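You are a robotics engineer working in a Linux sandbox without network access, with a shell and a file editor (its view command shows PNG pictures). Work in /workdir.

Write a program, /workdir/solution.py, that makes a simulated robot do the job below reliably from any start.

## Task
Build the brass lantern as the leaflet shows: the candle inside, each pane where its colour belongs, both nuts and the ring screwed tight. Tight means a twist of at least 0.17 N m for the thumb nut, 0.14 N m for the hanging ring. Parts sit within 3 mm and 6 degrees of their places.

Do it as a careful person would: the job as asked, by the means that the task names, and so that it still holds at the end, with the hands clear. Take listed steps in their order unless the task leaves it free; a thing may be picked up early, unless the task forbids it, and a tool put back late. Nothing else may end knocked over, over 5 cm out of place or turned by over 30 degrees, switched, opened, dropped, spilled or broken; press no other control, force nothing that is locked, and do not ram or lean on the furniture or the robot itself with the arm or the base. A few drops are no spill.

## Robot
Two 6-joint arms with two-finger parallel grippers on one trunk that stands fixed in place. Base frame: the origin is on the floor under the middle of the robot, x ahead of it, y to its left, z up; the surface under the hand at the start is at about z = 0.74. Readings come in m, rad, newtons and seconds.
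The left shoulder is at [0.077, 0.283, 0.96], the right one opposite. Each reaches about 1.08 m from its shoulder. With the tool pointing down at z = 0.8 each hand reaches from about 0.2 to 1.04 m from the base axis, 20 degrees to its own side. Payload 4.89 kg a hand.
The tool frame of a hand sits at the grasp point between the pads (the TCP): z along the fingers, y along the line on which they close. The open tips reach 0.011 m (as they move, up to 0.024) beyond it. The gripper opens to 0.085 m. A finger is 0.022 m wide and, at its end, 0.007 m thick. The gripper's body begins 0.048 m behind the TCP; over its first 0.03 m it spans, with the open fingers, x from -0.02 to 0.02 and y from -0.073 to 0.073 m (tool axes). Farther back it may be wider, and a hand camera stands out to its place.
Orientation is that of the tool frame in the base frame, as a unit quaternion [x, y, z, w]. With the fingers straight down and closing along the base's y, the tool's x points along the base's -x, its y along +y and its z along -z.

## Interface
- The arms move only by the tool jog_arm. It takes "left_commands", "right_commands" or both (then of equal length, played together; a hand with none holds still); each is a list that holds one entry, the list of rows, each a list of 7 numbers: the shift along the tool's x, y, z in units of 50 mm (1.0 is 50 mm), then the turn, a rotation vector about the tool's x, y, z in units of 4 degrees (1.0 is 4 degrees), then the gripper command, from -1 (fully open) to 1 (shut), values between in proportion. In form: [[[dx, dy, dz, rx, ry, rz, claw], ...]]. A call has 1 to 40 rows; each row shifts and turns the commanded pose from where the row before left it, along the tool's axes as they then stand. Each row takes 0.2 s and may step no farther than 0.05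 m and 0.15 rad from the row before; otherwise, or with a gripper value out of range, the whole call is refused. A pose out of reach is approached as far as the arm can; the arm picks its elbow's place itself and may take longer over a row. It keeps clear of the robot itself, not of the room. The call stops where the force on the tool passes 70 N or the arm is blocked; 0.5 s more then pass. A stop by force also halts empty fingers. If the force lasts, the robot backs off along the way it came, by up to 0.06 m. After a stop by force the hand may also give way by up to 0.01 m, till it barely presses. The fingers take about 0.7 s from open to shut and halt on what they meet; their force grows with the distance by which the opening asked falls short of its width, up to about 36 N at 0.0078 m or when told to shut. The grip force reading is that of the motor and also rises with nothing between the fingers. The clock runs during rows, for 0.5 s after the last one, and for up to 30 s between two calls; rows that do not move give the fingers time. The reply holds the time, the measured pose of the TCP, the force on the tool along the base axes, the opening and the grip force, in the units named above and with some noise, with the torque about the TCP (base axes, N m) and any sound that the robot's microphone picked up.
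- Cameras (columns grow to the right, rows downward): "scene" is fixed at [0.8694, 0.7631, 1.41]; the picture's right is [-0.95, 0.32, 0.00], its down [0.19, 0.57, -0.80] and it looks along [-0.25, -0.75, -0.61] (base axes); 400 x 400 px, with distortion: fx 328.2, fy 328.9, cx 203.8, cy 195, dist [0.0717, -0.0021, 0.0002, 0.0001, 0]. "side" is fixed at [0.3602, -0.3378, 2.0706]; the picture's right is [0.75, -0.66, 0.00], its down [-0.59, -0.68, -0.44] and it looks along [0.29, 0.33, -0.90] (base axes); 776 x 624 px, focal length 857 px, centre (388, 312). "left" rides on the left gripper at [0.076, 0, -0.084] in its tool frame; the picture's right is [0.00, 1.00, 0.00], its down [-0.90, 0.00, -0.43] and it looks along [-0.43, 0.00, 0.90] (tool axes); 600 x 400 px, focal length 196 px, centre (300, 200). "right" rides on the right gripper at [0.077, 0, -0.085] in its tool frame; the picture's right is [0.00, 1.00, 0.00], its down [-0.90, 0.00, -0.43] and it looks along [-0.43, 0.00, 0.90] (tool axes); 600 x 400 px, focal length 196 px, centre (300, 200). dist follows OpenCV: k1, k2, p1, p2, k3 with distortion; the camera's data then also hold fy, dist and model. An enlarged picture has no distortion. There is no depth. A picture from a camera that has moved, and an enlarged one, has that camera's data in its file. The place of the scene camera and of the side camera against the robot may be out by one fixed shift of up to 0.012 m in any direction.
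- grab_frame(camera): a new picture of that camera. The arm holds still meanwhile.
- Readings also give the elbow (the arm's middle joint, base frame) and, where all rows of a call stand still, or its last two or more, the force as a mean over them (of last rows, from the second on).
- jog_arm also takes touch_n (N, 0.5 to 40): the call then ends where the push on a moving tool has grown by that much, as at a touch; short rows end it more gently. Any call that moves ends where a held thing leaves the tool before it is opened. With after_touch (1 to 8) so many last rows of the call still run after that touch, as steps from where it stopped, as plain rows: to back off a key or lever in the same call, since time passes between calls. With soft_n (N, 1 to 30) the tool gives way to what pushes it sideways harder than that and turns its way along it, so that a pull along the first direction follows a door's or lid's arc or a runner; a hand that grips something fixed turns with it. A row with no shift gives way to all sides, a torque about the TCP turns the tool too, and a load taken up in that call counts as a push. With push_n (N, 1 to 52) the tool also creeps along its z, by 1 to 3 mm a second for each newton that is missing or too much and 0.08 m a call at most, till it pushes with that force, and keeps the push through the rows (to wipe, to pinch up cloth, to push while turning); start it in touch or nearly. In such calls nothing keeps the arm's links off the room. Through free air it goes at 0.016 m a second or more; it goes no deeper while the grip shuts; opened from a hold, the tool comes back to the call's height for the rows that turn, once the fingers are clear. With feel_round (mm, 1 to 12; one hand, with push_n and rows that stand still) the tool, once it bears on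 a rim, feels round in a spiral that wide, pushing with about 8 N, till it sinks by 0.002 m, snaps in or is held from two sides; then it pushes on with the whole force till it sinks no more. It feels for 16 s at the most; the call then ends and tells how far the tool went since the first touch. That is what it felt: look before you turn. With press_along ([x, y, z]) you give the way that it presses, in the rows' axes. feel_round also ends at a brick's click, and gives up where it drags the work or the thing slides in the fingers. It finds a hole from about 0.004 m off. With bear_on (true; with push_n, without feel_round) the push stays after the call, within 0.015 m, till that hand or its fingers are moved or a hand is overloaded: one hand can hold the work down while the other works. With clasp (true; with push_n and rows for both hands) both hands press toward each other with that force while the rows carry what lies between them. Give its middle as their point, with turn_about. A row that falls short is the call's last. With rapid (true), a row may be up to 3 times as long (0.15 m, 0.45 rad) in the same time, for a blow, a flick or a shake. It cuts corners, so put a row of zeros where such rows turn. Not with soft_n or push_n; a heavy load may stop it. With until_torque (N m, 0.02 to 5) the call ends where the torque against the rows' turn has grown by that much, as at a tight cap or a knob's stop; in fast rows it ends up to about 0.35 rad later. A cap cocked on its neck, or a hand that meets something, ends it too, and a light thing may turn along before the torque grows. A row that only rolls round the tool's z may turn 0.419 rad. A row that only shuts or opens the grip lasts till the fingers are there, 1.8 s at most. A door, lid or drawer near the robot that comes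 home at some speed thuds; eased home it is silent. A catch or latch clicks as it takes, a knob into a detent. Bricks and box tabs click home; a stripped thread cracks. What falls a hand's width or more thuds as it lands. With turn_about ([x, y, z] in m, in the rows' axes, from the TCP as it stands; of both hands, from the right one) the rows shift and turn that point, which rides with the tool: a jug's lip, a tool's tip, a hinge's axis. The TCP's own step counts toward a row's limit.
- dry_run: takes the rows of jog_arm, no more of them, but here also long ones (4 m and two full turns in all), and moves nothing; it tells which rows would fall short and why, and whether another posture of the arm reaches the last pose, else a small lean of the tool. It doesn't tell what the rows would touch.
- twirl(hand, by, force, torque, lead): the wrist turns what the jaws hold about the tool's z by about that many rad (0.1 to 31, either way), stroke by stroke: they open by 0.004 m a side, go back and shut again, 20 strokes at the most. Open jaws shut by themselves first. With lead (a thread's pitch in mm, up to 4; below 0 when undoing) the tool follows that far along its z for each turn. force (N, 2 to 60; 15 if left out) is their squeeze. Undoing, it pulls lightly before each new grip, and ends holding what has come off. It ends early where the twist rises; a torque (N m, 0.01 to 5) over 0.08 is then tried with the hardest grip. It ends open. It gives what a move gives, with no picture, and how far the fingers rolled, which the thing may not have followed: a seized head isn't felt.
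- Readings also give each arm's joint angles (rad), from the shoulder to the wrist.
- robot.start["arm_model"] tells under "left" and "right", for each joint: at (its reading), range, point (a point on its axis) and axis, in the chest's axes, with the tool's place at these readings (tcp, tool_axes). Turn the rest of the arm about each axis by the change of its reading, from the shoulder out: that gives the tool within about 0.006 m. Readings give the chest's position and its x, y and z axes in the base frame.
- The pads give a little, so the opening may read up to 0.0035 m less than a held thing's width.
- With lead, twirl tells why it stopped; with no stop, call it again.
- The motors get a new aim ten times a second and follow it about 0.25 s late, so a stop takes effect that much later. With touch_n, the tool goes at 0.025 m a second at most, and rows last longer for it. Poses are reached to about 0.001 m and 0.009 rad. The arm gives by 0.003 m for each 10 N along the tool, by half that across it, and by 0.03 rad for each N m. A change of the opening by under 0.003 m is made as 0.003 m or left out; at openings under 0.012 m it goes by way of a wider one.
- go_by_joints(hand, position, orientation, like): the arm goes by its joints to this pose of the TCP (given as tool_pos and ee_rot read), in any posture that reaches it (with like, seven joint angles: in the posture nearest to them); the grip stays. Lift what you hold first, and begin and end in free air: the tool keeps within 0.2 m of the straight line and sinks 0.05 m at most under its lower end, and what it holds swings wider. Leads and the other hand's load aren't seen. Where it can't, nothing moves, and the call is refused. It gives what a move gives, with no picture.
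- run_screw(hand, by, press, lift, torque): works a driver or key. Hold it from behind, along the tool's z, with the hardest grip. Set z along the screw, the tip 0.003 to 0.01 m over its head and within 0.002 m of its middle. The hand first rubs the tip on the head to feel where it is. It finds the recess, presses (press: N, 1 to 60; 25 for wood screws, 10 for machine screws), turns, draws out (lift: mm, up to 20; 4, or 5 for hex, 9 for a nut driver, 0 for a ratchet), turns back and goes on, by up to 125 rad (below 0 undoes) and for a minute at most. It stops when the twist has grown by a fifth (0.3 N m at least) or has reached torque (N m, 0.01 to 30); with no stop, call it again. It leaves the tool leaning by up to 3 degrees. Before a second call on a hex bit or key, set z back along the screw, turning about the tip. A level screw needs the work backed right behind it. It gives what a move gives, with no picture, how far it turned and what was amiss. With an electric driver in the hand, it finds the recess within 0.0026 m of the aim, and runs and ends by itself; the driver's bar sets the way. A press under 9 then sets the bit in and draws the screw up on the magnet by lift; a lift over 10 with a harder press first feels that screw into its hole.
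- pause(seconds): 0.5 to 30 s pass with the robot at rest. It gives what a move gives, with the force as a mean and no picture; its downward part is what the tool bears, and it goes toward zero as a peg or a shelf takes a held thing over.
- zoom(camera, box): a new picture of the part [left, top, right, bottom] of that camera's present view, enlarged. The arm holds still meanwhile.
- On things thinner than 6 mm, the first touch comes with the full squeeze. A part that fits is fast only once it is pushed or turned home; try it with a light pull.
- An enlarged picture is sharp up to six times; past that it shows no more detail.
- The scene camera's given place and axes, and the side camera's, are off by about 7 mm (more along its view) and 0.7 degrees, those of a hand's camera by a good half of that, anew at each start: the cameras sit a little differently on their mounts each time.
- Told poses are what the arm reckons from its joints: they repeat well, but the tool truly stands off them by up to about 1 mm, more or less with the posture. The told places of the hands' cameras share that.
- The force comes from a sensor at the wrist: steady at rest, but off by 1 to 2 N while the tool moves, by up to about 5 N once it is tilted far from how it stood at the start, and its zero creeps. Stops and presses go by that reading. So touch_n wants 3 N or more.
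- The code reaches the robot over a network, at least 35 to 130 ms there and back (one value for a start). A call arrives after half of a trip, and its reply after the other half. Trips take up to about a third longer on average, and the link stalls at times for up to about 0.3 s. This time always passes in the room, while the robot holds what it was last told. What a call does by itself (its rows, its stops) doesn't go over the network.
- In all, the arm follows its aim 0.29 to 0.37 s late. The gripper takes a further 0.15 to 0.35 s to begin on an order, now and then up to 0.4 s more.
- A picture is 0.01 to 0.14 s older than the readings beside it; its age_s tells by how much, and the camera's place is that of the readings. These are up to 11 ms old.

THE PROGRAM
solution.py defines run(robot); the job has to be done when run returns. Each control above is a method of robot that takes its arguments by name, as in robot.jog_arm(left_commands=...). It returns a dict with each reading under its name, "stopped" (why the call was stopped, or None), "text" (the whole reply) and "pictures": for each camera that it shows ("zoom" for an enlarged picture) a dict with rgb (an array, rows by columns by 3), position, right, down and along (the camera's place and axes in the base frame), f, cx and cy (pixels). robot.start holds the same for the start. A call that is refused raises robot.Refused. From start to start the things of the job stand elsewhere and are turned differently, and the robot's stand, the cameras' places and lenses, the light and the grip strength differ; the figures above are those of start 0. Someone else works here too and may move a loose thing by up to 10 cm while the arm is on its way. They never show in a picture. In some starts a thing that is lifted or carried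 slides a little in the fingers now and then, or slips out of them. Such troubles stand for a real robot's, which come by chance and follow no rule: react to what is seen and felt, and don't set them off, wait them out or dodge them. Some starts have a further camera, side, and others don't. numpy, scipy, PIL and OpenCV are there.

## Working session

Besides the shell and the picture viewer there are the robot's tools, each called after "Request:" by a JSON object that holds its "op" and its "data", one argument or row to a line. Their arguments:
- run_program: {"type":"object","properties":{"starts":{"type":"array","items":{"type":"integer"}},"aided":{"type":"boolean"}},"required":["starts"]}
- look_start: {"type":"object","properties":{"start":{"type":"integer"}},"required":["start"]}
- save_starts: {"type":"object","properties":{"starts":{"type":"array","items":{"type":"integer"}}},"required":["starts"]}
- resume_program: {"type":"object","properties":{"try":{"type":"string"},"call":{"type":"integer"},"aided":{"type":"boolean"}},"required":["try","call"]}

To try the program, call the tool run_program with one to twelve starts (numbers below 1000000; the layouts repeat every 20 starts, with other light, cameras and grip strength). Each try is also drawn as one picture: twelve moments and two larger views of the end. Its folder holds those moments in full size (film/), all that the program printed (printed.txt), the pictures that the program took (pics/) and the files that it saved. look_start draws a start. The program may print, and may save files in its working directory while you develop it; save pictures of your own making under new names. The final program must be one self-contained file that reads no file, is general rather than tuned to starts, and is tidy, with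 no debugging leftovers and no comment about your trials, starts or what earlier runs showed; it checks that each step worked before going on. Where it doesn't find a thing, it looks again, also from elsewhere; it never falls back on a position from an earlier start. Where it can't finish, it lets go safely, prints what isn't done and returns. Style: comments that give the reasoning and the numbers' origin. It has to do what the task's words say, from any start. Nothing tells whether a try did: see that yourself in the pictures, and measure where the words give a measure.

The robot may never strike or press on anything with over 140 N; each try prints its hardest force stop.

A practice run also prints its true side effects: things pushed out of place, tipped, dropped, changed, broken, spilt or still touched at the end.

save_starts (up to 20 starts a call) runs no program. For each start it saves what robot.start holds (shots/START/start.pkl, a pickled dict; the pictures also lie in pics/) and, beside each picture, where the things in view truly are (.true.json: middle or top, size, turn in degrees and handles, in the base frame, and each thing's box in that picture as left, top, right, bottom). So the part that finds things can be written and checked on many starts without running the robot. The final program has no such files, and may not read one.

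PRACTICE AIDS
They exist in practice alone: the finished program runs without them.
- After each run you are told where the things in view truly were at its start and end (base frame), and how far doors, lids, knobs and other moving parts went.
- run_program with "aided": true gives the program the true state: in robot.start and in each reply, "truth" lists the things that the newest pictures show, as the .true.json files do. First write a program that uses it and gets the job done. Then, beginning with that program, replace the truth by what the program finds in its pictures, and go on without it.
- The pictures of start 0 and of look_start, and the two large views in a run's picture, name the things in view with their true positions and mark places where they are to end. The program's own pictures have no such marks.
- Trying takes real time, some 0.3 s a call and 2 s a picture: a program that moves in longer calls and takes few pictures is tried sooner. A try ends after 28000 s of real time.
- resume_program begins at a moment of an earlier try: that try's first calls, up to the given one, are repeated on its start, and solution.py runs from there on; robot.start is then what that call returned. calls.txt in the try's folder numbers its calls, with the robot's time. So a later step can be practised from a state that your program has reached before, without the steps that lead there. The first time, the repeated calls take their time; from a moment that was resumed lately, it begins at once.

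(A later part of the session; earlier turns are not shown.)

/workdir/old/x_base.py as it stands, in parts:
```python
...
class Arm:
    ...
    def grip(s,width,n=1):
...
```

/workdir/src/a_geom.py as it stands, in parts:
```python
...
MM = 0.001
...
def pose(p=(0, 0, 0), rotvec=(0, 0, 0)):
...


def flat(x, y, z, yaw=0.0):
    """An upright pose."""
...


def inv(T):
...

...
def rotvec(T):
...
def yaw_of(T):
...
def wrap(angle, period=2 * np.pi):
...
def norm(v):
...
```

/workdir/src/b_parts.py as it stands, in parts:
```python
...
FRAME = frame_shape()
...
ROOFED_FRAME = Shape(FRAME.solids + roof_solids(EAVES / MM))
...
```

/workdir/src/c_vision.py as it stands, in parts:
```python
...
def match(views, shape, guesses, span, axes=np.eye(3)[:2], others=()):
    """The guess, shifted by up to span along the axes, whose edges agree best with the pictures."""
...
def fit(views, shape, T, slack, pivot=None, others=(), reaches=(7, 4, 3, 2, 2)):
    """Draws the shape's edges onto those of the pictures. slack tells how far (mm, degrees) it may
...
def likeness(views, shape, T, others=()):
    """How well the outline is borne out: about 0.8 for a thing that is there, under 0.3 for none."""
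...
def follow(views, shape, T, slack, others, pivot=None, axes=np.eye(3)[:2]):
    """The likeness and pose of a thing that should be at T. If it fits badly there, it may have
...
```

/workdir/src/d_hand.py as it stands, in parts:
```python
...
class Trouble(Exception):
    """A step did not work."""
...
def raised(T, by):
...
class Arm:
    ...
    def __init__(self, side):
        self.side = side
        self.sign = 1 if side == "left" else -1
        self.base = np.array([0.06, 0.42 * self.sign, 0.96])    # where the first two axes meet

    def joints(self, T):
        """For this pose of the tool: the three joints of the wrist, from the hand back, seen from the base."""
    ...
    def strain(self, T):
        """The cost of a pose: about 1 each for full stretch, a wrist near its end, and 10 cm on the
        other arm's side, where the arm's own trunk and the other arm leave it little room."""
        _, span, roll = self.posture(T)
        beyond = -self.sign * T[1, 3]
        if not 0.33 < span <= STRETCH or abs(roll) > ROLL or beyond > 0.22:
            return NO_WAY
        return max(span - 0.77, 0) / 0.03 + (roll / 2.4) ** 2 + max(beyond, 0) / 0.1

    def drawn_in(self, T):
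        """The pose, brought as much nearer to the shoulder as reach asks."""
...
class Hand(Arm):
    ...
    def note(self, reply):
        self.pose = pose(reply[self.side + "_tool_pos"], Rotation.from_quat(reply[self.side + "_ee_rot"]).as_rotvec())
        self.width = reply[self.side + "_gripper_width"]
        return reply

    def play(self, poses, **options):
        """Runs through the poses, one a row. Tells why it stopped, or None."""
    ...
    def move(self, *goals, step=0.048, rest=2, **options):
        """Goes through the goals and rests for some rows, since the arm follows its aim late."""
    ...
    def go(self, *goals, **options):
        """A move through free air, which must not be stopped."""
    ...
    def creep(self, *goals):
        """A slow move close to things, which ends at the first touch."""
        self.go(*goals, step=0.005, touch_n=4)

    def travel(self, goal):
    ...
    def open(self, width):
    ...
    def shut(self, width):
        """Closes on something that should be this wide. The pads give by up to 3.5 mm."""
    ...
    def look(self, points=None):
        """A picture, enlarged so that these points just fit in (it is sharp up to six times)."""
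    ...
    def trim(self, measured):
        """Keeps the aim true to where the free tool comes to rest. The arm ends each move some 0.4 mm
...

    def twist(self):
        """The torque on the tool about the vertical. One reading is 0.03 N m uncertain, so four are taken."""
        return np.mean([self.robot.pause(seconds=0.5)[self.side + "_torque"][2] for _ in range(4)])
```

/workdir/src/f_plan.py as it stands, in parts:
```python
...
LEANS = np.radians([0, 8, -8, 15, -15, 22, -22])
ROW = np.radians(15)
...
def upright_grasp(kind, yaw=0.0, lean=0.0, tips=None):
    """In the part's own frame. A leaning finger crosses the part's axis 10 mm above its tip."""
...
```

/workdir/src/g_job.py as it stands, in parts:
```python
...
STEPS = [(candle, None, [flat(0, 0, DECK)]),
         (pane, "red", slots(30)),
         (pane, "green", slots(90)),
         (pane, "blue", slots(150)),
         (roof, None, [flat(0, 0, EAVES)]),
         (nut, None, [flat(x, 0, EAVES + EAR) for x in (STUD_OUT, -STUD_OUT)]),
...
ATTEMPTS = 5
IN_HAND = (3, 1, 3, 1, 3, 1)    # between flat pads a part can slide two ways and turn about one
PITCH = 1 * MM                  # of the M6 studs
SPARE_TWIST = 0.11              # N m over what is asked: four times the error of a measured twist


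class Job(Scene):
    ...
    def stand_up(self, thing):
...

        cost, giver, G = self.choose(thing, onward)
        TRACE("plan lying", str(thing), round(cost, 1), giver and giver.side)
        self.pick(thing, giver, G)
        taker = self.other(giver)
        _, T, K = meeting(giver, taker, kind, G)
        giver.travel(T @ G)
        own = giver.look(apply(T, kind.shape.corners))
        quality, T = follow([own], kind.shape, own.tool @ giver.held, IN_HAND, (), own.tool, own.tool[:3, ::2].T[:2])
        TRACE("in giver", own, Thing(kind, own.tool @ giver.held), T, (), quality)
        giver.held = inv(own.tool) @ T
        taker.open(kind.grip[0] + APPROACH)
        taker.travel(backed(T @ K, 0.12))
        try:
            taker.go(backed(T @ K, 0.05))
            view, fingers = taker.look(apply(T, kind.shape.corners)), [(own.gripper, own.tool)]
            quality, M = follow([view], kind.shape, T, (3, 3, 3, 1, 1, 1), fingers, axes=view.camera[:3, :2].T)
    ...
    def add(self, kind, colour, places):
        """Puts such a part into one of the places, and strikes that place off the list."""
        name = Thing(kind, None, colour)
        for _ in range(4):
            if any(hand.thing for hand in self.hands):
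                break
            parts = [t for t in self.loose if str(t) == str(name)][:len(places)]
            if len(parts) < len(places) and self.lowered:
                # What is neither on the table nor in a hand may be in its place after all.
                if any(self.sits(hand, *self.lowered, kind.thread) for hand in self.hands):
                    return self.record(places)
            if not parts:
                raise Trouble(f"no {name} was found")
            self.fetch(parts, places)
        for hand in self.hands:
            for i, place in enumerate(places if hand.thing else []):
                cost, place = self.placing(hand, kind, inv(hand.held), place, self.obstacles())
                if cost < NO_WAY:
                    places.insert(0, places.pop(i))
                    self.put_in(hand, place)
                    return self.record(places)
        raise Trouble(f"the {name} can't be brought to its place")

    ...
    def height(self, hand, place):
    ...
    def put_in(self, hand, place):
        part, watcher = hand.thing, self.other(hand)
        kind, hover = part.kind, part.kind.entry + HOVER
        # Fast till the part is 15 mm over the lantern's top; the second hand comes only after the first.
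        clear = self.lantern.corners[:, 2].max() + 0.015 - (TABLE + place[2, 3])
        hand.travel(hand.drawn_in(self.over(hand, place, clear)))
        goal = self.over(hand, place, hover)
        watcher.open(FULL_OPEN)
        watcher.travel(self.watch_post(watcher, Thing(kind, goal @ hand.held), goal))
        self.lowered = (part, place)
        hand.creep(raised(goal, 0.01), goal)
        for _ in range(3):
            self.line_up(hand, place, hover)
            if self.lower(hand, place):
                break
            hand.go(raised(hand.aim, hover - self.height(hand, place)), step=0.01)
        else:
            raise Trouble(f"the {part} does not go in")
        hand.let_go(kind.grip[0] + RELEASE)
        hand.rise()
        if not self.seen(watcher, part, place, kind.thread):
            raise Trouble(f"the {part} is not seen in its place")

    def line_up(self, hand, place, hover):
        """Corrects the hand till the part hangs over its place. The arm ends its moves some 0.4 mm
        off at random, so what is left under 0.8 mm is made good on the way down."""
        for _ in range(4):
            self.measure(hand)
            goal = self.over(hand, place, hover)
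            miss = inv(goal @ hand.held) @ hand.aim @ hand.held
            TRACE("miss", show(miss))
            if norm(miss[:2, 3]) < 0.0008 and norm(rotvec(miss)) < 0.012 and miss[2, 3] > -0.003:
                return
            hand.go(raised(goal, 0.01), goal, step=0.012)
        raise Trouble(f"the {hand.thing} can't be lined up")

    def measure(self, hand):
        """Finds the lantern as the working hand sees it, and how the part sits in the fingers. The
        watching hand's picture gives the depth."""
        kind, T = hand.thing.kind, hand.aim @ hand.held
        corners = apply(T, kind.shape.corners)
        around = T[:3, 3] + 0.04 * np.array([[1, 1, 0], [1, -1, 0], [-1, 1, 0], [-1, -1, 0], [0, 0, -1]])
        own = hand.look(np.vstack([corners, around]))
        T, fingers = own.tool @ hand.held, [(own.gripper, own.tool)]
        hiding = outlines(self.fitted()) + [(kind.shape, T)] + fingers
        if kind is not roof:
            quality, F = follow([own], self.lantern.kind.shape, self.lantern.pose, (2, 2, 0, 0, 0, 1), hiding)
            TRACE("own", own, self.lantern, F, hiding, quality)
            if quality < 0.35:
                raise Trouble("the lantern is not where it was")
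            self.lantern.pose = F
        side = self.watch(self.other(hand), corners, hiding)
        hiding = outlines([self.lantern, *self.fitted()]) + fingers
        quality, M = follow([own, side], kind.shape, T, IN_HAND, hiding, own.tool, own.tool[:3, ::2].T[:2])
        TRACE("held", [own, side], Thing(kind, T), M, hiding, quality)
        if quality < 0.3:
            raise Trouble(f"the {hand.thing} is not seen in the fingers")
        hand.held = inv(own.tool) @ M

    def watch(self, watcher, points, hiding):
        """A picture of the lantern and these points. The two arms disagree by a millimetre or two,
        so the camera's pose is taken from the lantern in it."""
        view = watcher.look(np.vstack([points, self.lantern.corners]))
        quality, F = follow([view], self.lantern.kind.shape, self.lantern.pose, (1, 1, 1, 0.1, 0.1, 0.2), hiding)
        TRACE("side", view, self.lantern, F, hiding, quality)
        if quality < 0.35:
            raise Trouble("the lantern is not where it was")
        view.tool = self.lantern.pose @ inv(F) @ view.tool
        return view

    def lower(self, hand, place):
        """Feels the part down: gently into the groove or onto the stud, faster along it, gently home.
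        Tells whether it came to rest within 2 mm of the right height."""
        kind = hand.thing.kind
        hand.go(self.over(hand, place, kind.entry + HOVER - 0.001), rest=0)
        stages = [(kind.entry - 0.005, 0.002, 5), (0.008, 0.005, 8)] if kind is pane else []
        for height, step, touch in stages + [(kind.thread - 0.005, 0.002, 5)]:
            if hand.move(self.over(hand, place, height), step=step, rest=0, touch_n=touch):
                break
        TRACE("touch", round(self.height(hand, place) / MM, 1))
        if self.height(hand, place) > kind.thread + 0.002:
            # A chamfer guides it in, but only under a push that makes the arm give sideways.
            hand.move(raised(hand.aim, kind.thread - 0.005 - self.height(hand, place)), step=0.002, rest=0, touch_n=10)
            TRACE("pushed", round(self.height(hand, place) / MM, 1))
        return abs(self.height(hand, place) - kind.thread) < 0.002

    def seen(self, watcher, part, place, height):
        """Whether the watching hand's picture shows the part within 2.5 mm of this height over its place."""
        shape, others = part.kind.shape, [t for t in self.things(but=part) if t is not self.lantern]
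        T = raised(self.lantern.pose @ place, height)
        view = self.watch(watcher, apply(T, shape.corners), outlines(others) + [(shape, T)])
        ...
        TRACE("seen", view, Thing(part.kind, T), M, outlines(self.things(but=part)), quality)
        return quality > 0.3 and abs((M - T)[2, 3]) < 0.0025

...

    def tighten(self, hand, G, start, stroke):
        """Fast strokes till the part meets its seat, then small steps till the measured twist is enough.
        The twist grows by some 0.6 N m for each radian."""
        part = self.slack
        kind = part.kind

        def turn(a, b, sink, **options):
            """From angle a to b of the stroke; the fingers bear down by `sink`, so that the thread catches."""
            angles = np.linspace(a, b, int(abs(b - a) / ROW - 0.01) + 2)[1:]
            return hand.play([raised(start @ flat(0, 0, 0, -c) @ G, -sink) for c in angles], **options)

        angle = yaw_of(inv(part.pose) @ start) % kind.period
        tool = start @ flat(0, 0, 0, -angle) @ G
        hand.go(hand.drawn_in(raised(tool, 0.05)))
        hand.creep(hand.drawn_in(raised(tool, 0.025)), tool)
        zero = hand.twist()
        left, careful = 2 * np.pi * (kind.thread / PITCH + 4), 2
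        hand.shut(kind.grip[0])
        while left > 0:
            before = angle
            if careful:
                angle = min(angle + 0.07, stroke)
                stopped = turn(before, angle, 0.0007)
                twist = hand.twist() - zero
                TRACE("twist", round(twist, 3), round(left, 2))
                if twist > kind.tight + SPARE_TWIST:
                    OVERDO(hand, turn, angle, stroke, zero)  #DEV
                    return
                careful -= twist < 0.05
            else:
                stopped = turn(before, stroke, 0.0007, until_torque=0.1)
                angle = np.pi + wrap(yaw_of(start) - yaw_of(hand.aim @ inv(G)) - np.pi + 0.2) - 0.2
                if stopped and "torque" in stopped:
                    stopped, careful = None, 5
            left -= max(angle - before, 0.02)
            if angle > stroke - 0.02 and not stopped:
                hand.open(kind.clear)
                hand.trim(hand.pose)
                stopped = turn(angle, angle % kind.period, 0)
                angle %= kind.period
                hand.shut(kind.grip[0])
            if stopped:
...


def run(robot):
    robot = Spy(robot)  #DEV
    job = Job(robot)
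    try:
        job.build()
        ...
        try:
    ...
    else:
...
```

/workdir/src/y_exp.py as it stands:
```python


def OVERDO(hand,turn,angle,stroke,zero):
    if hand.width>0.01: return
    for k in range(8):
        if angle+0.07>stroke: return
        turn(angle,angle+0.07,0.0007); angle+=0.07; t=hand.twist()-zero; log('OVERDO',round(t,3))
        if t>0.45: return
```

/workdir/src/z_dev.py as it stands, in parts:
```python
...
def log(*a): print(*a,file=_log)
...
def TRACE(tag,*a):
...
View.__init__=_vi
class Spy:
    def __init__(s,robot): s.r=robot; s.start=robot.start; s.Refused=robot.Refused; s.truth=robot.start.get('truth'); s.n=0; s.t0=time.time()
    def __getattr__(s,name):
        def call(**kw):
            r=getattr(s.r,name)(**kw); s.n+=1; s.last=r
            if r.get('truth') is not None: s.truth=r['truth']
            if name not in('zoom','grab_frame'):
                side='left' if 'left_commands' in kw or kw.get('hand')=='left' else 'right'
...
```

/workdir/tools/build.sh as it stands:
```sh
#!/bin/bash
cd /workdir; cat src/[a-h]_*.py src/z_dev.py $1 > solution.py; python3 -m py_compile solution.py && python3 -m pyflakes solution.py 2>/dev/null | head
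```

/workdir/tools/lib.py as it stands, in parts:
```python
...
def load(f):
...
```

```bash
cd /workdir; for r in runs/00[3-7]*; do echo "== $r"; grep -v "^    \[" $r/printed.txt | cut -c1-170 | head -24; done
```

```text
== runs/003_start18
dict_keys(['stopped', 'text', 'time', 'left_tool_pos', 'left_ee_rot', 'left_contact_force', 'left_torque', 'left_gripper_width', 'left_finger_force', 'left_joint angles',
[{'name': 'lantern frame', 'centre': [0.798, 0.045, 0.814], 'size': [0.176, 0.135, 0.148], 'yaw': 178.0, 'tilt': 0, 'foot_top_z': [0.74, 0.888]}, {'name': 'green pane', '
['Refused', '_answer', '_n', 'start']
leaf_all {'position': array([0.4171, 0.0729, 1.7524]), 'right': array([-0.0756, -0.9971,  0.    ]), 'down': array([-0.9521,  0.0722, -0.2972]), 'along': array([ 0.2964, -
2.39 times; it has an f, cx and cy of its own
leaf_0 {'position': array([0.4171, 0.0729, 1.7524]), 'right': array([-0.0756, -0.9971,  0.    ]), 'down': array([-0.9521,  0.0722, -0.2972]), 'along': array([ 0.2964, -0.
leaf_1 {'position': array([0.4171, 0.0729, 1.7524]), 'right': array([-0.0756, -0.9971,  0.    ]), 'down': array([-0.9521,  0.0722, -0.2972]), 'along': array([ 0.2964, -0.
leaf_2 {'position': array([0.4171, 0.0729, 1.7524]), 'right': array([-0.0756, -0.9971,  0.    ]), 'down': array([-0.9521,  0.0722, -0.2972]), 'along': array([ 0.2964, -0.
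leaf_3 {'position': array([0.4171, 0.0729, 1.7524]), 'right': array([-0.0756, -0.9971,  0.    ]), 'down': array([-0.9521,  0.0722, -0.2972]), 'along': array([ 0.2964, -0.
leaf_4 {'position': array([0.4171, 0.0729, 1.7524]), 'right': array([-0.0756, -0.9971,  0.    ]), 'down': array([-0.9521,  0.0722, -0.2972]), 'along': array([ 0.2964, -0.
leaf_5 {'position': array([0.4171, 0.0729, 1.7524]), 'right': array([-0.0756, -0.9971,  0.    ]), 'down': array([-0.9521,  0.0722, -0.2972]), 'along': array([ 0.2964, -0.
leaf_6 {'position': array([0.4171, 0.0729, 1.7524]), 'right': array([-0.0756, -0.9971,  0.    ]), 'down': array([-0.9521,  0.0722, -0.2972]), 'along': array([ 0.2964, -0.
leaf_7 {'position': array([0.4171, 0.0729, 1.7524]), 'right': array([-0.0756, -0.9971,  0.    ]), 'down': array([-0.9521,  0.0722, -0.2972]), 'along': array([ 0.2964, -0.
frame {'position': array([0.4171, 0.0729, 1.7524]), 'right': array([-0.0756, -0.9971,  0.    ]), 'down': array([-0.9521,  0.0722, -0.2972]), 'along': array([ 0.2964, -0.0
roof {'position': array([0.4171, 0.0729, 1.7524]), 'right': array([-0.0756, -0.9971,  0.    ]), 'down': array([-0.9521,  0.0722, -0.2972]), 'along': array([ 0.2964, -0.02
ring {'position': array([0.4171, 0.0729, 1.7524]), 'right': array([-0.0756, -0.9971,  0.    ]), 'down': array([-0.9521,  0.0722, -0.2972]), 'along': array([ 0.2964, -0.02
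nut {'position': array([0.4171, 0.0729, 1.7524]), 'right': array([-0.0756, -0.9971,  0.    ]), 'down': array([-0.9521,  0.0722, -0.2972]), 'along': array([ 0.2964, -0.022
rack {'position': array([0.4171, 0.0729, 1.7524]), 'right': array([-0.0756, -0.9971,  0.    ]), 'down': array([-0.9521,  0.0722, -0.2972]), 'along': array([ 0.2964, -0.02
== runs/004_start10
jog r t=1.3 p=[ 0.4995 -0.4002  1.0995] yaw=-0.00 tilt=0.32 F=[ 0.4 -0.2  1.1] T=[0.04 0.08 0.03] w=0.0851 ff=0.1 q7=-0.267 stop=None pics=[] rt=1.8
   err mm [-0.5 -0.2 -0.5] deg [-0.2292 -0.2292  0.    ]
time: 1.3
left_tool_pos: [0.6233, 0.2471, 1.0774]
left_ee_rot: [0.0, 1.0, 0.0, -0.001]
left_contact_force: [0.3, 0.2, -0.2]
left_torque: [-0.03, 0.04, 0.01]
left_gripper_width: 0.0851
left_finger_force: 0.0
left_joint angles: [0.068, 0.204, 0.0, 1.511, 1.714, 1.571, 0.068]
left_elbow: [0.146, 0.4069, 1.3759]
right_tool_pos: [0.4995, -0.4002, 1.0995]
right_ee_rot: [0.0, 1.0, 0.002, 0.002]
right_contact_force: [0.4, -0.2, 1.1]
right_torque: [0.04, 0.08, 0.03]
right_gripper_width: 0.0851
right_finger_force: 0.1
right_joint angles: [-0.267, -0.171, 0.0, 1.838, 1.669, 1.566, -0.267]
right_elbow: [-0.0081, -0.394, 1.3789]
right joints allow a turn about the tool's z of: [3.316, -2.793]
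chest position: [0.0, -0.0002, 0.9601]
chest axes: [[1.0, -0.0001, 0.0], [0.0001, 1.0, 0.0001], [0.0, -0.0001, 1.0]]
['stopped', 'text', 'time', 'left_tool_pos', 'left_ee_rot', 'left_contact_force', 'left_torque', 'left_gripper_width', 'left_finger_force', 'left_joint angles', 'left_elb
jog l t=2.2 p=[0.6232 0.2473 1.0775] yaw=-0.00 tilt=0.11 F=[ 0.1  0.4 -0.2] T=[-0.07  0.03  0.01] w=0.0851 ff=0.0 q7=0.068 stop=None pics=[] rt=1.1
== runs/005_start18
jog r t=2.5 p=[ 0.4503 -0.5001  1.1005] yaw=-0.11 tilt=0.00 F=[-0.3 -0.1 -0.9] T=[ 0.02 -0.03  0.  ] w=0.0851 ff=0.0 q7=-0.545 stop=None rt=2.8
   err mm [ 0.3 -0.1  0.5] deg [0.     0.     0.1146]
jog l t=5.5 p=[0.7975 0.045  0.9699] yaw=-0.00 tilt=0.00 F=[-0.1  0.2  0. ] T=[-0.03  0.    0.  ] w=0.0851 ff=0.1 q7=0.307 stop=None rt=3.4
   err mm [-0.5  0.  -0.1] deg [0. 0. 0.]
zoom fr0 405.4 (400, 600, 3) rt 2.1
zoom fr0_0 1136.0 (400, 600, 3) rt 0.9
zoom fr0_1 1169.9 (400, 600, 3) rt 0.7
zoom fr0_2 1169.9 (400, 600, 3) rt 0.7
zoom fr0_3 1169.9 (400, 600, 3) rt 0.6
jog l t=9.6 p=[0.7978 0.0255 0.9605] yaw=89.92 tilt=0.26 F=[0.3 0.3 0.1] T=[-0.04  0.06  0.01] w=0.0851 ff=0.0 q7=1.901 stop=None rt=4.1
   err mm [-0.2  0.5  0.5] deg [-0.2429 -0.081   0.081 ]
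zoom fr1 406.1 (400, 600, 3) rt 1.1
zoom fr1_0 1169.9 (400, 600, 3) rt 0.8
zoom fr1_1 1169.9 (400, 600, 3) rt 0.9
zoom fr1_2 1164.1 (400, 600, 3) rt 0.7
zoom fr1_3 1169.9 (400, 600, 3) rt 0.8
jog l t=15.7 p=[0.7974 0.0454 0.9605] yaw=-80.02 tilt=0.11 F=[-0.3 -0.4  0.1] T=[ 0.06 -0.05 -0.01] w=0.0851 ff=0.2 q7=-1.091 stop=None rt=6.0
   err mm [-0.6  0.4  0.5] deg [ 0.0878 -0.0737  0.0219]
zoom fr2 391.9 (400, 600, 3) rt 1.7
zoom fr2_0 1169.9 (400, 600, 3) rt 0.9
zoom fr2_1 1175.7 (400, 600, 3) rt 0.8
zoom fr2_2 1169.9 (400, 600, 3) rt 0.7
zoom fr2_3 1169.9 (400, 600, 3) rt 0.7
jog l t=19.9 p=[0.6988 0.0285 0.9504] yaw=9.88 tilt=24.80 F=[ 1.4 -0.8 -0.1] T=[0.13 0.17 0.08] w=0.0851 ff=0.1 q7=0.578 stop=None rt=4.4
== runs/005_start6
jog r t=2.7 p=[ 0.4501 -0.4995  1.1001] yaw=-0.00 tilt=0.00 F=[-0.2  0.2  0. ] T=[-0.02 -0.03 -0.01] w=0.0852 ff=0.0 q7=-0.545 stop=None rt=3.3
   err mm [0.1 0.5 0.1] deg [0. 0. 0.]
jog l t=5.4 p=[ 0.6412 -0.0086  0.9699] yaw=-0.00 tilt=0.00 F=[-0.1 -0.1 -0.2] T=[ 0.   -0.02 -0.01] w=0.0852 ff=0.2 q7=0.449 stop=None rt=2.9
   err mm [ 0.2 -0.6 -0.1] deg [0. 0. 0.]
zoom fr0 406.1 (400, 600, 3) rt 2.0
zoom fr0_0 1169.9 (400, 600, 3) rt 0.8
zoom fr0_1 1136.0 (400, 600, 3) rt 0.7
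zoom fr0_2 1169.9 (400, 600, 3) rt 0.6
zoom fr0_3 1169.9 (400, 600, 3) rt 0.7
jog l t=9.3 p=[ 0.6411 -0.0278  0.9599] yaw=89.84 tilt=0.23 F=[-0.1  0.3  0.2] T=[-0.04  0.   -0.01] w=0.0852 ff=0.1 q7=2.04 stop=None rt=3.3
   err mm [ 0.1  0.2 -0.1] deg [-0.1621 -0.1621  0.1621]
zoom fr1 404.0 (400, 600, 3) rt 1.1
zoom fr1_0 1175.7 (400, 600, 3) rt 0.9
zoom fr1_1 1175.7 (400, 600, 3) rt 0.7
zoom fr1_2 1164.1 (400, 600, 3) rt 0.8
zoom fr1_3 1130.5 (400, 600, 3) rt 0.7
jog l t=15.2 p=[ 0.641  -0.0078  0.9601] yaw=-80.02 tilt=0.16 F=[ 0.1 -0.5 -0.1] T=[0.07 0.   0.  ] w=0.0852 ff=0.1 q7=-0.951 stop=None rt=5.8
   err mm [0.  0.2 0.1] deg [ 0.0141 -0.1614  0.0219]
zoom fr2 391.9 (400, 600, 3) rt 1.6
zoom fr2_0 1078.6 (400, 600, 3) rt 0.8
zoom fr2_1 1164.1 (400, 600, 3) rt 0.7
zoom fr2_2 1169.9 (400, 600, 3) rt 0.8
zoom fr2_3 1169.9 (400, 600, 3) rt 0.8
jog l t=19.1 p=[ 0.5425 -0.0253  0.9504] yaw=9.88 tilt=24.80 F=[ 0.  -0.5  1.2] T=[0.05 0.06 0.04] w=0.0852 ff=0.1 q7=0.778 stop=None rt=3.4
== runs/006_start8
dry [np.float64(0.8751389796925533), np.float64(0.07536476705684425), 0.925] every row is in reach
dry [np.float64(0.8825074676445763), np.float64(0.07224942031837506), 0.925] every row is in reach
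dry [np.float64(0.886191711620588), np.float64(0.07069174694914043), 0.925] every row is in reach
dry [np.float64(0.8889548946025967), np.float64(0.06952349192221452), 0.925] every row is in reach
dry [np.float64(0.8981655045426256), np.float64(0.06562930849912801), 0.925] left hand would fall short: row 1 (row 1: joint 3 at its end (1 is at the shoulder); short by
dry [np.float64(0.8567177598124955), np.float64(0.08315313390301726), 1.0] every row is in reach
dry [np.float64(0.8631651867705159), np.float64(0.08042720550685672), 1.0] every row is in reach
dry [np.float64(0.8686915527345331), np.float64(0.07809069545300484), 1.0] every row is in reach
jog l t=3.8 p=[0.6201 0.5505 0.8998] yaw=-0.11 tilt=0.16 F=[ 0.4 -0.5  0.9] T=[0.08 0.05 0.02] w=0.0853 ff=0.0 q7=-0.466 stop=None rt=3.0
   err mm [ 0.1  0.5 -0.2] deg [0.1146 0.1146 0.1146]
   CAM [619.4383 551.2559 899.9598] [-0.021   0.1069 -0.0772] cmd [620. 550. 900.]
jog l t=5.2 p=[0.6202 0.5503 0.9   ] yaw=-0.11 tilt=0.16 F=[ 0.6 -0.4  0.8] T=[0.06 0.08 0.01] w=0.0853 ff=0.1 q7=-0.466 stop=None rt=1.6
   err mm [-0.1  0.3  0. ] deg [0.1146 0.1146 0.1146]
   CAM [619.446  551.2527 900.0741] [-0.0236  0.0993 -0.0759] cmd [620.3 550.  900. ]
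jog l t=6.5 p=[0.6202 0.5503 0.9   ] yaw=-0.11 tilt=0.16 F=[ 0.8 -0.5  0.6] T=[0.06 0.1  0.01] w=0.0853 ff=0.0 q7=-0.466 stop=None rt=1.4
   err mm [-0.4  0.3  0. ] deg [0.1146 0.1146 0.1146]
   CAM [619.457  551.2527 899.9773] [-0.0236  0.0941 -0.0759] cmd [620.6 550.  900. ]
jog l t=8.0 p=[0.6202 0.5503 0.9   ] yaw=-0.11 tilt=0.16 F=[ 0.5 -0.6  0.8] T=[0.08 0.05 0.01] w=0.0853 ff=0.1 q7=-0.466 stop=None rt=1.1
   err mm [-0.4  0.   0. ] deg [0.1146 0.1146 0.1146]
   CAM [619.457  551.2527 900.0773] [-0.0236  0.0941 -0.0759] cmd [620.6 550.3 900. ]
jog l t=9.3 p=[0.6202 0.5503 0.9   ] yaw=-0.11 tilt=0.16 F=[ 0.3 -0.7  0.9] T=[0.09 0.03 0.01] w=0.0853 ff=0.1 q7=-0.466 stop=None rt=1.2
   err mm [-0.4  0.5  0. ] deg [0.1146 0.1146 0.1146]
   CAM [619.457  551.2527 900.0773] [-0.0236  0.0941 -0.0759] cmd [620.6 549.8 900. ]
jog l t=10.7 p=[0.6202 0.5503 0.9   ] yaw=-0.11 tilt=0.16 F=[ 0.5 -0.3  0.9] T=[0.05 0.06 0.01] w=0.0853 ff=0.1 q7=-0.466 stop=None rt=1.5
== runs/007_start12
cal 001_cal [692.1   46.59 742.43] [ -0.03  -0.07 -87.97] 0.8951040437424563
cal 002_cal [691.69  47.84 742.35] [ -0.06  -0.04 -87.94] 0.9222842844116753
cal 003_cal [690.61  47.44 742.07] [ -0.    -0.04 -87.92] 0.9072516909705974
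mount [-0.97 -1.34  1.92  0.05  0.54 -0.33  0.28 -0.01  1.83] rms 0.20212136640608083
cal 004_cal [689.02  49.01 744.76] [ -0.1    0.07 -88.52] 0.8903066972938819
cal 005_cal [689.03  45.86 744.81] [ -0.18  -0.23 -88.46] 0.9113586010144964
cal 006_cal [692.13  45.26 744.52] [  0.14  -0.21 -88.38] 0.9063519476612563
mount [ 0.45 -0.32  5.07  0.13  3.12  1.32 -0.45  0.45 -9.28] rms 0.21921535055802535
locate 007_candle moved [ 0.31  0.   -0.  ] [-0. -0.  0.] q 0.94
touch None
before shut [-0.25 -0.01  0.04] [-0.1  -0.06  0.08]
inhand candle delta [ 0.18 -0.19 -0.41] [-0.11 -0.58  0.  ] q 0.92
inhand candle delta [ 0.13 -0.02 -0.18] [-0.02 -0.2   0.  ] q 0.9
frame [-0.04 -0.02  0.  ] [ 0.   -0.   -0.02] q 0.95
ERROR [ 0.59  0.75 -0.31] [ 0.22 -0.46 -0.24]
inhand candle delta [-0.02 -0.01  0.01] [-0.01  0.01  0.01] q 0.91
frame [0.03 0.09 0.  ] [ 0.   -0.   -0.05] q 0.92
ERROR [ 0.43 -0.23  0.63] [-0.07  0.12  0.3 ]
touch True [-0.06 -0.54  6.26] [0.04 0.15 0.32]
       >> heard: thud
locate 012_red moved [ 0.08 -0.04  0.  ] [ 0.02 -0.15 -0.65] q 0.92
touch None
before shut [-0.52  0.1  -0.02] [ 0.24  0.27 -0.07]
Traceback (most recent call last):
== runs/007_start13
cal 001_cal [612.61  27.54 732.53] [ 0.3  -0.03 17.93] 0.9132549683631028
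cal 002_cal [610.45  32.39 732.28] [ 0.14  0.19 17.93] 0.9189738520887745
cal 003_cal [604.83  31.09 732.73] [-0.21  0.16 17.85] 0.8843292777915148
mount [-3.51  0.05 -7.81 -4.55 -1.08 -0.75 -1.53 -0.44 -1.34] rms 0.24778422261498698
cal 004_cal [612.14  24.76 748.42] [-0.23 -0.16 18.59] 0.9066807700922928
cal 005_cal [614.4   30.25 747.87] [ 0.2  -0.32 18.68] 0.8943066195914129
cal 006_cal [609.05  33.23 748.19] [ 0.43  0.1  18.64] 0.8799018504547681
mount [-0.49 -5.85  5.86  4.82 -3.25 -1.42  1.47 -0.01 12.41] rms 0.23692595797538143
locate 007_candle moved [1.12 0.13 0.  ] [-0.  0. -0.] q 0.92
touch None
before shut [-0.69  0.27 -0.29] [-0.13  0.14 -0.21]
inhand candle delta [ 0.65 -0.07 -1.18] [-0.01 -0.48 -0.01] q 0.91
inhand candle delta [ 0.16  0.   -0.16] [ 0.02 -0.1  -0.  ] q 0.92
frame [ 0.2  -0.01  0.  ] [ 0.    0.   -0.01] q 0.93
ERROR [-0.56  0.53  0.33] [0.21 0.04 0.18]
inhand candle delta [ 0.04  0.01 -0.02] [ 0.01 -0.03 -0.  ] q 0.92
frame [ 0.01 -0.05  0.  ] [-0.   -0.    0.01] q 0.94
ERROR [-0.18  0.45 -0.15] [0.2  0.02 0.17]
touch True [-0.4   0.34  7.04] [ 0.15 -0.02  0.02]
       >> heard: thud
locate 012_red moved [ 0.23  0.27 -0.02] [-0.09  0.07  0.52] q 0.89
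touch None
before shut [-0.88 -0.36  0.05] [ 0.25  0.02 -0.42]
inhand red delta [-0.5   0.01 -0.2 ] [ 0.06  0.58 -0.03] q 0.86
== runs/007_start15
cal 001_cal [595.45 121.58 740.27] [ -0.02  -0.33 -85.45] 0.8849142524474268
cal 002_cal [595.21 124.82 740.26] [  0.22  -0.01 -85.38] 0.909099160240524
cal 003_cal [591.82 125.1  740.18] [  0.03   0.3  -85.44] 0.9043663571341246
mount [-0.89 -0.72 -0.29  2.98 -2.42 -1.2   0.42 -0.93 -7.22] rms 0.1696376220429664
cal 004_cal [593.2  127.41 738.68] [  0.05   0.09 -85.09] 0.8627035399340804
cal 005_cal [590.6  124.02 738.49] [ -0.11   0.   -85.08] 0.9147656213604369
cal 006_cal [593.18 120.47 738.32] [ -0.19  -0.13 -85.18] 0.9035202222478139
mount [-0.2   3.08 -0.03 -1.97  0.56  0.24  0.42  0.96  5.48] rms 0.2033099009512107
locate 007_candle moved [0.72 0.59 0.  ] [-0.  0.  0.] q 0.92
touch None
before shut [0.54 0.36 0.29] [ 0.07  0.28 -0.32]
inhand candle delta [ 0.84 -0.21 -0.89] [-0.07 -0.39  0.  ] q 0.8
inhand candle delta [ 0.31  0.02 -0.62] [-0.01 -0.06  0.01] q 0.92
frame [0.08 0.1  0.  ] [-0. -0. -0.] q 0.95
ERROR [-0.04 -0.55  0.79] [ 0.05 -0.13  0.1 ]
touch True [-0.78 -0.44  8.18] [ 0.1  -0.11  0.13]
       >> heard: thud, thud
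locate 011_red moved [-0.2   0.26 -0.  ] [-0.05  0.06 -0.81] q 0.89
touch None
before shut [-0.09  0.59  0.43] [-0.7   0.21 -1.37]
inhand red delta [-0.59 -0.25  0.02] [-0.03 -0.53 -0.04] q 0.9
inhand red delta [-0.08  0.08 -0.02] [-0.22 -0.05 -0.01] q 0.85
frame [0.77 1.99 0.  ] [-0.   -0.    0.01] q 0.92
ERROR [ 0.35 -1.62  0.12] [0.07 0.03 0.24]
```

```bash
cd /workdir; cat > /tmp/h2.py <<'EOF'
exec(open('/workdir/tools/lib.py').read())
import sys
K=dict(candle=candle,pane=pane,roof=roof,nut=nut)
def cases(run):
    L=open(f'runs/{run}/log.txt').read().split('\n'); grp=0; last={}
    for i,l in enumerate(L):
        if l.startswith('PLAN'): grp+=1
        if l.startswith('OWN'): last['own']=l.split()[1][:3]
        if l.startswith('SIDE'): last['side']=l.split()[1][:3]
        if l.startswith('HELD'):
            k=l.split()[1].split('_')[-1]
            if k!='roof': yield grp,K[k],f"{run}/{last['own']}",f"{run}/{last['side']}"
for run in sys.argv[1:]:
    cnt={}
    for grp,kind,a,b in cases(run):
        cnt[grp]=cnt.get(grp,0)+1
        if cnt[grp]>3: continue
        own=load(a); side=load(b); F=own.p['poses'][0]; G=side.p['poses'][0]; side.tool=F@inv(G)@side.tool
        ln=LEANS[np.abs(LEANS-np.arcsin(own.tool[2,0])).argmin()]
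        H=max([inv(upright_grasp(kind,0,l)) for l in (ln,-ln)],key=lambda H:(own.tool@H)[2,2])
        S=kind.shape; T0=own.tool@H; hid=[(ROOFED_FRAME if kind is nut else FRAME,F),(own.gripper,own.tool)]
        d=lambda T:np.r_[(inv(T0)@T)[[0,2],3]*1000,np.degrees(rotvec(inv(T0)@T))[1]]
        out=[]
        for vs in ([side],[own,side]):
            T=match(vs,S,[own.tool@pose(rotvec=(0,np.radians(x),0))@H for x in(-2,-1,0,1,2)],0.008,own.tool[:3,::2].T,hid)
            M=fit([own,side],S,T,(3,0,3,0,3,0),own.tool,hid,(4,3,2,2))
            out.append(f'{d(M)} q {likeness([own,side],S,M,hid):.2f}')
        q,M=follow([own,side],S,T0,(3,0,3,0,3,0),hid,own.tool,own.tool[:3,::2].T)
        out.append(f'{d(M)} q {q:.2f}')
        print(a[9:],grp,kind.name,*out,sep=' | ',flush=True)
EOF
export OMP_NUM_THREADS=1 OPENBLAS_NUM_THREADS=1; (python3 /tmp/h2.py 013_start32 013_start23 > /tmp/h2a.txt 2>&1 &) ; python3 /tmp/h2.py 013_start38 013_start28 > /tmp/h2b.txt 2>&1; sleep 5; cat /tmp/h2a.txt /tmp/h2b.txt
```

```text
32/010 | 1 | candle | [ 0.55  0.89 -0.82] q 0.86 | [ 0.52  0.84 -0.72] q 0.88 | [ 0.48 -0.19 -0.31] q 0.86
32/017 | 2 | pane | [-0.48  1.07  0.31] q 0.83 | [-0.46  1.13  0.29] q 0.84 | [-0.51  1.01  0.34] q 0.83
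32/024 | 3 | pane | [-0.85  0.53  0.24] q 0.83 | [-0.84  0.57  0.22] q 0.83 | [-0.86  0.49  0.25] q 0.82
32/028 | 3 | pane | [-0.8   0.64  0.21] q 0.81 | [-0.8   0.64  0.21] q 0.81 | [-0.8   0.6   0.21] q 0.81
32/032 | 3 | pane | [-0.83  0.64  0.23] q 0.82 | [-0.81  0.62  0.22] q 0.82 | [-0.81  0.62  0.22] q 0.82
32/059 | 4 | pane | [ 0.82  0.85 -0.31] q 0.77 | [ 0.81  3.11 -0.24] q 0.77 | [ 0.8   0.75 -0.28] q 0.79
32/066 | 5 | pane | [-0.48  1.05  0.07] q 0.82 | [-0.48  1.05  0.07] q 0.82 | [-0.39  0.53 -0.02] q 0.80
32/073 | 6 | pane | [0.16 1.5  0.02] q 0.74 | [0.16 1.5  0.02] q 0.74 | [ 0.24  1.14 -0.09] q 0.74
32/077 | 6 | pane | [ 0.16  1.78 -0.01] q 0.73 | [ 0.17  1.9  -0.03] q 0.73 | [ 0.23  1.09 -0.05] q 0.73
32/084 | 7 | pane | [-1.57  0.75  0.22] q 0.82 | [-1.55  0.76  0.2 ] q 0.82 | [-1.6   0.75  0.24] q 0.81
32/088 | 7 | pane | [-1.83  0.96  0.29] q 0.77 | [-1.81  0.94  0.27] q 0.77 | [-1.83  0.92  0.3 ] q 0.76
32/102 | 9 | nut | [-0.18 -0.62  0.38] q 0.65 | [-0.18 -0.58  0.3 ] q 0.64 | [-0.2  -0.54  0.34] q 0.64
32/106 | 9 | nut | [-2.96 -1.31  1.62] q 0.23 | [-0.12 -0.64  0.21] q 0.61 | [-0.12 -0.65  0.23] q 0.62
32/126 | 10 | nut | [ 0.58 -0.29  0.26] q 0.68 | [ 0.51 -0.04 -0.15] q 0.71 | [ 0.49 -0.05  0.01] q 0.70
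32/130 | 10 | nut | [ 0.47  0.05 -0.39] q 0.68 | [ 0.5   0.14 -0.83] q 0.67 | [ 0.48 -0.01 -0.18] q 0.68
23/010 | 1 | candle | [ 0.15  1.   -0.24] q 0.91 | [ 0.15  1.   -0.24] q 0.91 | [ 0.15  0.97 -0.23] q 0.92
23/017 | 2 | pane | [-0.31  0.82  0.41] q 0.75 | [-0.16  1.24  0.21] q 0.73 | [-0.21  0.94  0.31] q 0.74
23/021 | 2 | pane | [-0.45  1.02  0.5 ] q 0.75 | [-0.36  0.94  0.4 ] q 0.76 | [-0.37  0.79  0.45] q 0.77
23/028 | 3 | pane | [-1.27  1.    0.42] q 0.80 | [-1.28  1.05  0.44] q 0.80 | [-1.25  0.97  0.4 ] q 0.80
23/035 | 4 | pane | [-0.31  3.24  0.09] q 0.79 | [-0.31  3.24  0.09] q 0.79 | [-0.5   1.21  0.24] q 0.81
23/039 | 4 | pane | [-0.86  2.49  0.54] q 0.77 | [-0.56  2.7   0.28] q 0.78 | [-0.58  1.3   0.25] q 0.77
23/043 | 4 | pane | [-0.44  3.19  0.05] q 0.78 | [-0.44  3.19  0.05] q 0.78 | [-0.49  2.7   0.07] q 0.78
38/010 | 1 | candle | [-0.52  1.21 -0.38] q 0.87 | [-0.53  1.19 -0.36] q 0.87 | [-0.55  1.14 -0.29] q 0.87
38/017 | 2 | pane | [2.21 1.66 0.52] q 0.70 | [2.2  6.54 0.52] q 0.70 | [2.44 1.46 0.14] q 0.69
38/021 | 2 | pane | [ 3.44  1.88 -0.63] q 0.73 | [ 3.44  1.88 -0.63] q 0.73 | [ 2.84  1.52 -0.24] q 0.73
38/025 | 2 | pane | [ 3.54  1.73 -0.6 ] q 0.69 | [ 3.53  1.72 -0.56] q 0.70 | [ 3.59  1.55 -0.73] q 0.71
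38/032 | 3 | pane | [ 0.46  1.19 -0.02] q 0.77 | [ 0.64  0.9  -0.16] q 0.77 | [ 0.61  0.84 -0.14] q 0.77
38/036 | 3 | pane | [ 0.51  1.04 -0.15] q 0.82 | [ 0.55  0.96 -0.18] q 0.81 | [ 0.53  0.82 -0.14] q 0.81
38/043 | 4 | pane | [-1.64  1.73  0.42] q 0.75 | [-1.53  1.72  0.06] q 0.74 | [-1.56  1.53  0.43] q 0.75
38/047 | 4 | pane | [-1.46  1.78  0.5 ] q 0.72 | [-1.25  1.58  0.28] q 0.72 | [-1.43  1.33  0.43] q 0.73
38/051 | 4 | pane | [-0.94  1.59  0.12] q 0.76 | [-1.34  1.31  0.41] q 0.76 | [-1.8   1.3   0.81] q 0.74
38/062 | 5 | pane | [-2.19  0.5   0.07] q 0.81 | [-2.14  0.5   0.02] q 0.81 | [-2.26  0.43  0.17] q 0.81
38/066 | 5 | pane | [-1.9   0.69 -0.03] q 0.77 | [-2.01  0.45  0.04] q 0.77 | [-2.06  0.38  0.12] q 0.76
38/070 | 5 | pane | [-2.14  1.01  0.14] q 0.78 | [-2.14  1.01  0.14] q 0.78 | [-2.26  0.77  0.26] q 0.78
38/081 | 6 | pane | [-0.63  1.37 -0.04] q 0.76 | [-0.43  6.82 -0.36] q 0.74 | [-0.66  1.09  0.07] q 0.75
38/085 | 6 | pane | [-0.63  1.17  0.1 ] q 0.76 | [-0.54  1.15 -0.02] q 0.75 | [-0.59  0.98  0.09] q 0.77
38/089 | 6 | pane | [-0.51  1.2  -0.02] q 0.73 | [ 2.2   3.53 -1.97] q 0.78 | [-1.26  0.63  0.53] q 0.72
38/096 | 7 | pane | [-0.39  0.33 -0.35] q 0.75 | [-0.41  0.55 -0.32] q 0.75 | [-0.41  0.23 -0.31] q 0.74
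38/100 | 7 | pane | [-0.28  1.29 -0.31] q 0.73 | [-0.28  1.29 -0.31] q 0.73 | [-0.19  0.76 -0.4 ] q 0.76
38/117 | 9 | nut | [ 2.19  2.36 -1.51] q 0.20 | [-0.96  2.03 -0.37] q 0.43 | [ 0.28 -0.24  0.24] q 0.57
38/121 | 9 | nut | [ 1.9   2.36 -1.14] q 0.29 | [-1.11  2.34 -0.61] q 0.39 | [ 0.33 -0.29  0.1 ] q 0.53
28/010 | 1 | candle | [ 0.15  1.27 -0.89] q 0.90 | [ 0.15  1.27 -0.89] q 0.90 | [-0.07  0.96 -0.29] q 0.88
28/017 | 2 | pane | [ 0.04  1.6  -0.16] q 0.75 | [-0.01  1.68 -0.1 ] q 0.75 | [-0.02  1.43 -0.12] q 0.74
28/024 | 3 | pane | [-1.32  1.24  0.11] q 0.79 | [-1.31  1.24  0.11] q 0.79 | [-1.33  1.1   0.12] q 0.79
28/031 | 4 | pane | [-0.25 -4.78 -0.05] q 0.79 | [-0.25 -4.78 -0.05] q 0.79 | [-0.29 -4.14  0.03] q 0.78
28/035 | 4 | pane | [-0.1  -4.89 -0.1 ] q 0.82 | [-0.1  -4.9  -0.08] q 0.82 | [-0.24 -4.13  0.04] q 0.81
28/042 | 5 | pane | [-0.59  0.74  0.21] q 0.87 | [-0.62  0.68  0.23] q 0.87 | [-0.37  0.64 -0.09] q 0.87
28/046 | 5 | pane | [-0.53  0.8   0.14] q 0.81 | [-0.53  0.8   0.14] q 0.81 | [-0.49  0.84  0.1 ] q 0.82
28/053 | 6 | pane | [-0.6   0.24 -0.35] q 0.79 | [-0.42  0.12 -0.58] q 0.79 | [-0.69  0.25 -0.13] q 0.80
28/057 | 6 | pane | [-0.37  0.07 -0.6 ] q 0.75 | [-0.37  0.07 -0.6 ] q 0.75 | [-0.55  0.1  -0.33] q 0.76
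28/061 | 6 | pane | [-0.39  0.09 -0.61] q 0.78 | [-0.39  0.09 -0.61] q 0.78 | [-0.49  0.09 -0.52] q 0.78
```

```bash
cd /workdir; cp -r src old/src_run013; python3 - <<'EOF'
import re
def sub(f,a,b):
    s=open(f).read(); assert s.count(a)==1,(f,a,s.count(a)); open(f,'w').write(s.replace(a,b))
d='src/d_hand.py'; g='src/g_job.py'
sub(d,'''        self.width = reply[self.side + "_gripper_width"]
''','''        self.width = reply[self.side + "_gripper_width"]
        self.twist = reply[self.side + "_torque"][2]
''')
sub(d,'''
    def twist(self):
        """The torque on the tool about the vertical. One reading is 0.03 N m uncertain, so four are taken."""
        return np.mean([self.robot.pause(seconds=0.5)[self.side + "_torque"][2] for _ in range(4)])
''','')
sub(d,'''    # where the first two axes meet
''','''    # where the first two axes meet
        self.barred = []    # poses on the way to which the hand has met something
''')
sub(d,'''        other arm's side, where the arm's own trunk and the other arm leave it little room."""''','''        other arm's side, where the trunk leaves it little room; 3 for a pose like a barred one."""''')
sub(d,'''        return max(span - 0.77, 0) / 0.03 + (roll / 2.4) ** 2 + max(beyond, 0) / 0.1
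''','''        barred = sum(norm(T - U) < 0.1 for U in self.barred)
        return max(span - 0.77, 0) / 0.03 + (roll / 2.4) ** 2 + max(beyond, 0) / 0.1 + 3 * barred
''')
sub(d,'''        self.go(*goals, step=0.005, touch_n=4)
''','''        if self.move(*goals, step=0.005, touch_n=4):
            self.barred.append(goals[-1])
            raise Trouble(f"the {self.side} hand met something on its way")
''')
sub(g,'''IN_HAND = (3, 1, 3, 1, 3, 1)    # between flat pads a part can slide two ways and turn about one
PITCH = 1 * MM                  # of the M6 studs
SPARE_TWIST = 0.11              # N m over what is asked: four times the error of a measured twist
''','''ON_FLATS = (3, 0, 3, 0, 3, 0)   # between flat pads a part can slide two ways and turn about one (mm, degrees)
ON_ROUND = (3, 1, 3, 1, 3, 1)   # held by a round place or by its edges, it can also roll a little
PITCH = 1 * MM                  # of the M6 studs
SPARE_TWIST = 0.04              # N m over what is asked: three times the noise of the torque less its zero
''')
sub(g,"own.tool @ giver.held, IN_HAND,","own.tool @ giver.held, ON_ROUND,")
sub(g,'''        quality, M = follow([own, side], kind.shape, T, IN_HAND, hiding, own.tool, own.tool[:3, ::2].T[:2])
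''','''        slack = ON_ROUND if kind is roof else ON_FLATS
        quality, M = follow([own, side], kind.shape, T, slack, hiding, own.tool, own.tool[:3, ::2].T)
''')
sub(g,"(), own.tool, own.tool[:3, ::2].T[:2])","(), own.tool, own.tool[:3, ::2].T)")
sub(g,'''        for _ in range(4):
            self.measure(hand)''','''        for _ in range(3):
            self.measure(hand)''')
sub(g,'''        raise Trouble(f"the {hand.thing} can't be lined up")
''','')
sub(g,'''        """A picture of the lantern and these points. The two arms disagree by a millimetre or two,
        so the camera's pose is taken from the lantern in it."""
        view = watcher.look(np.vstack([points, self.lantern.corners]))
''','''        """A close picture of these points. The two arms disagree by a millimetre or two, so the
        camera's pose is taken from a picture of the whole lantern."""
        view = watcher.look(self.lantern.corners)
''')
sub(g,'''        view.tool = self.lantern.pose @ inv(F) @ view.tool
        return view
''','''        view = watcher.look(points)
        view.tool = self.lantern.pose @ inv(F) @ view.tool
        return view
''')
sub(g,'''        Tells whether it came to rest within 2 mm of the right height."""''','''        Tells whether it came to rest nearer to its seat than to the rim, and within 8 mm of it."""''')
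sub(g,'''        return abs(self.height(hand, place) - kind.thread) < 0.002
''','''        return self.height(hand, place) - kind.thread < min((kind.entry - kind.thread) / 2, 0.008)
''')
sub(g,'''        """Whether the watching hand's picture shows the part within 2.5 mm of this height over its place."""''','''        """Whether the watching hand's picture shows the part at this height over its place: within
        the task's 3 mm, or half the run of its thread."""''')
sub(g,"abs((M - T)[2, 3]) < 0.0025","abs((M - T)[2, 3]) < (part.kind.thread / 2 or 0.003)")
s=open(g).read()
a=s.index("    def tighten("); b=s.index("\n\ndef run(robot)")
s=s[:a]+'''    def tighten(self, hand, G, start, stroke):
        """Fast strokes till the part meets its seat, then small steps till three of them have met
        enough twist. It is read as each step ends, since the pads let it ebb within a second."""
        part = self.slack
        kind = part.kind

        def turn(a, b, sink, **options):
            """From angle a to b of the stroke; the fingers bear down by `sink`, so that the thread catches."""
            angles = np.linspace(a, b, int(abs(b - a) / ROW - 0.01) + 2)[1:]
            return hand.play([raised(start @ flat(0, 0, 0, -c) @ G, -sink) for c in angles], **options)

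        angle = yaw_of(inv(part.pose) @ start) % kind.period
        tool = start @ flat(0, 0, 0, -angle) @ G
        hand.go(hand.drawn_in(raised(tool, 0.05)))
        hand.creep(hand.drawn_in(raised(tool, 0.025)), tool)
        zero = hand.twist
        left, careful, proofs = 2 * np.pi * (kind.thread / PITCH + 4), 2, 0
        hand.shut(kind.grip[0])
        while left > 0:
            before = angle
            if careful:
                angle = min(angle + 0.07, stroke)
                stopped = turn(before, angle, 0.0007)
                TRACE("twist", round(hand.twist - zero, 3), round(left, 2))
                careful -= hand.twist - zero < 0.05
                proofs += hand.twist - zero > kind.tight + SPARE_TWIST
                if proofs == 3:
                    OVERDO(hand, turn, angle, stroke, zero)  #DEV
                    return
            else:
                stopped = turn(before, stroke, 0.0007, until_torque=0.1)
                angle = np.pi + wrap(yaw_of(start) - yaw_of(hand.aim @ inv(G)) - np.pi + 0.2) - 0.2
                if stopped and "torque" in stopped:
                    stopped, careful = None, 5
            # A small step counts as half a radian, so that pads which only slip end the loop too.
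            left -= max(angle - before, 0.5)
            if angle > stroke - 0.02 and not stopped:
                hand.open(kind.clear)
                stopped = turn(angle, angle % kind.period, 0)
                angle %= kind.period
                hand.trim(hand.pose)
                hand.shut(kind.grip[0])
            if stopped:
                raise Trouble(f"the {hand.side} hand was stopped: {stopped}")
        raise Trouble(f"the {part} turns without getting tight")
'''+s[b:]
open(g,'w').write(s)
z='src/z_dev.py'
sub(z,"r=getattr(s.r,name)(**kw); s.n+=1; s.last=r\n","r=getattr(s.r,name)(**kw); s.n+=1; s.last=r\n            if s.n>LIMIT[0] or (r.get('time') or 0)>LIMIT[1]: log('GUARD'); raise RuntimeError('guard')\n")
sub(z,"class Spy:","LIMIT=[1000,1900]\nclass Spy:")
open('src/y_exp.py','w').write('''

STEPS[:]=[STEPS[4],STEPS[6]]
LIMIT[:]=[380,640]
def OVERDO(hand,turn,angle,stroke,zero):
    for k in range(8):
        if angle+0.07>stroke: return
        turn(angle,angle+0.07,0.0007); angle+=0.07; t=hand.twist-zero; log('OVERDO',round(t,3))
        if t>0.5: return
''')
EOF
tools/build.sh src/y_exp.py; grep -n "twist" src/*.py | cut -c1-140
```

```text
src/b_parts.py:90:    tight:     the twist that the task asks for (N m)"""
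src/d_hand.py:137:        self.twist = reply[self.side + "_torque"][2]
src/g_job.py:427:        enough twist. It is read as each step ends, since the pads let it ebb within a second."""
src/g_job.py:440:        zero = hand.twist
src/g_job.py:448:                TRACE("twist", round(hand.twist - zero, 3), round(left, 2))
src/g_job.py:449:                careful -= hand.twist - zero < 0.05
src/g_job.py:450:                proofs += hand.twist - zero > kind.tight + SPARE_TWIST
src/y_exp.py:8:        turn(angle,angle+0.07,0.0007); angle+=0.07; t=hand.twist-zero; log('OVERDO',round(t,3))
```

```bash
cd /workdir; sed -i 's/return self.height(hand, place) - kind.thread < min/return abs(self.height(hand, place) - kind.thread) < min/' src/g_job.py; tools/build.sh src/y_exp.py
```

```text
(no output)
```

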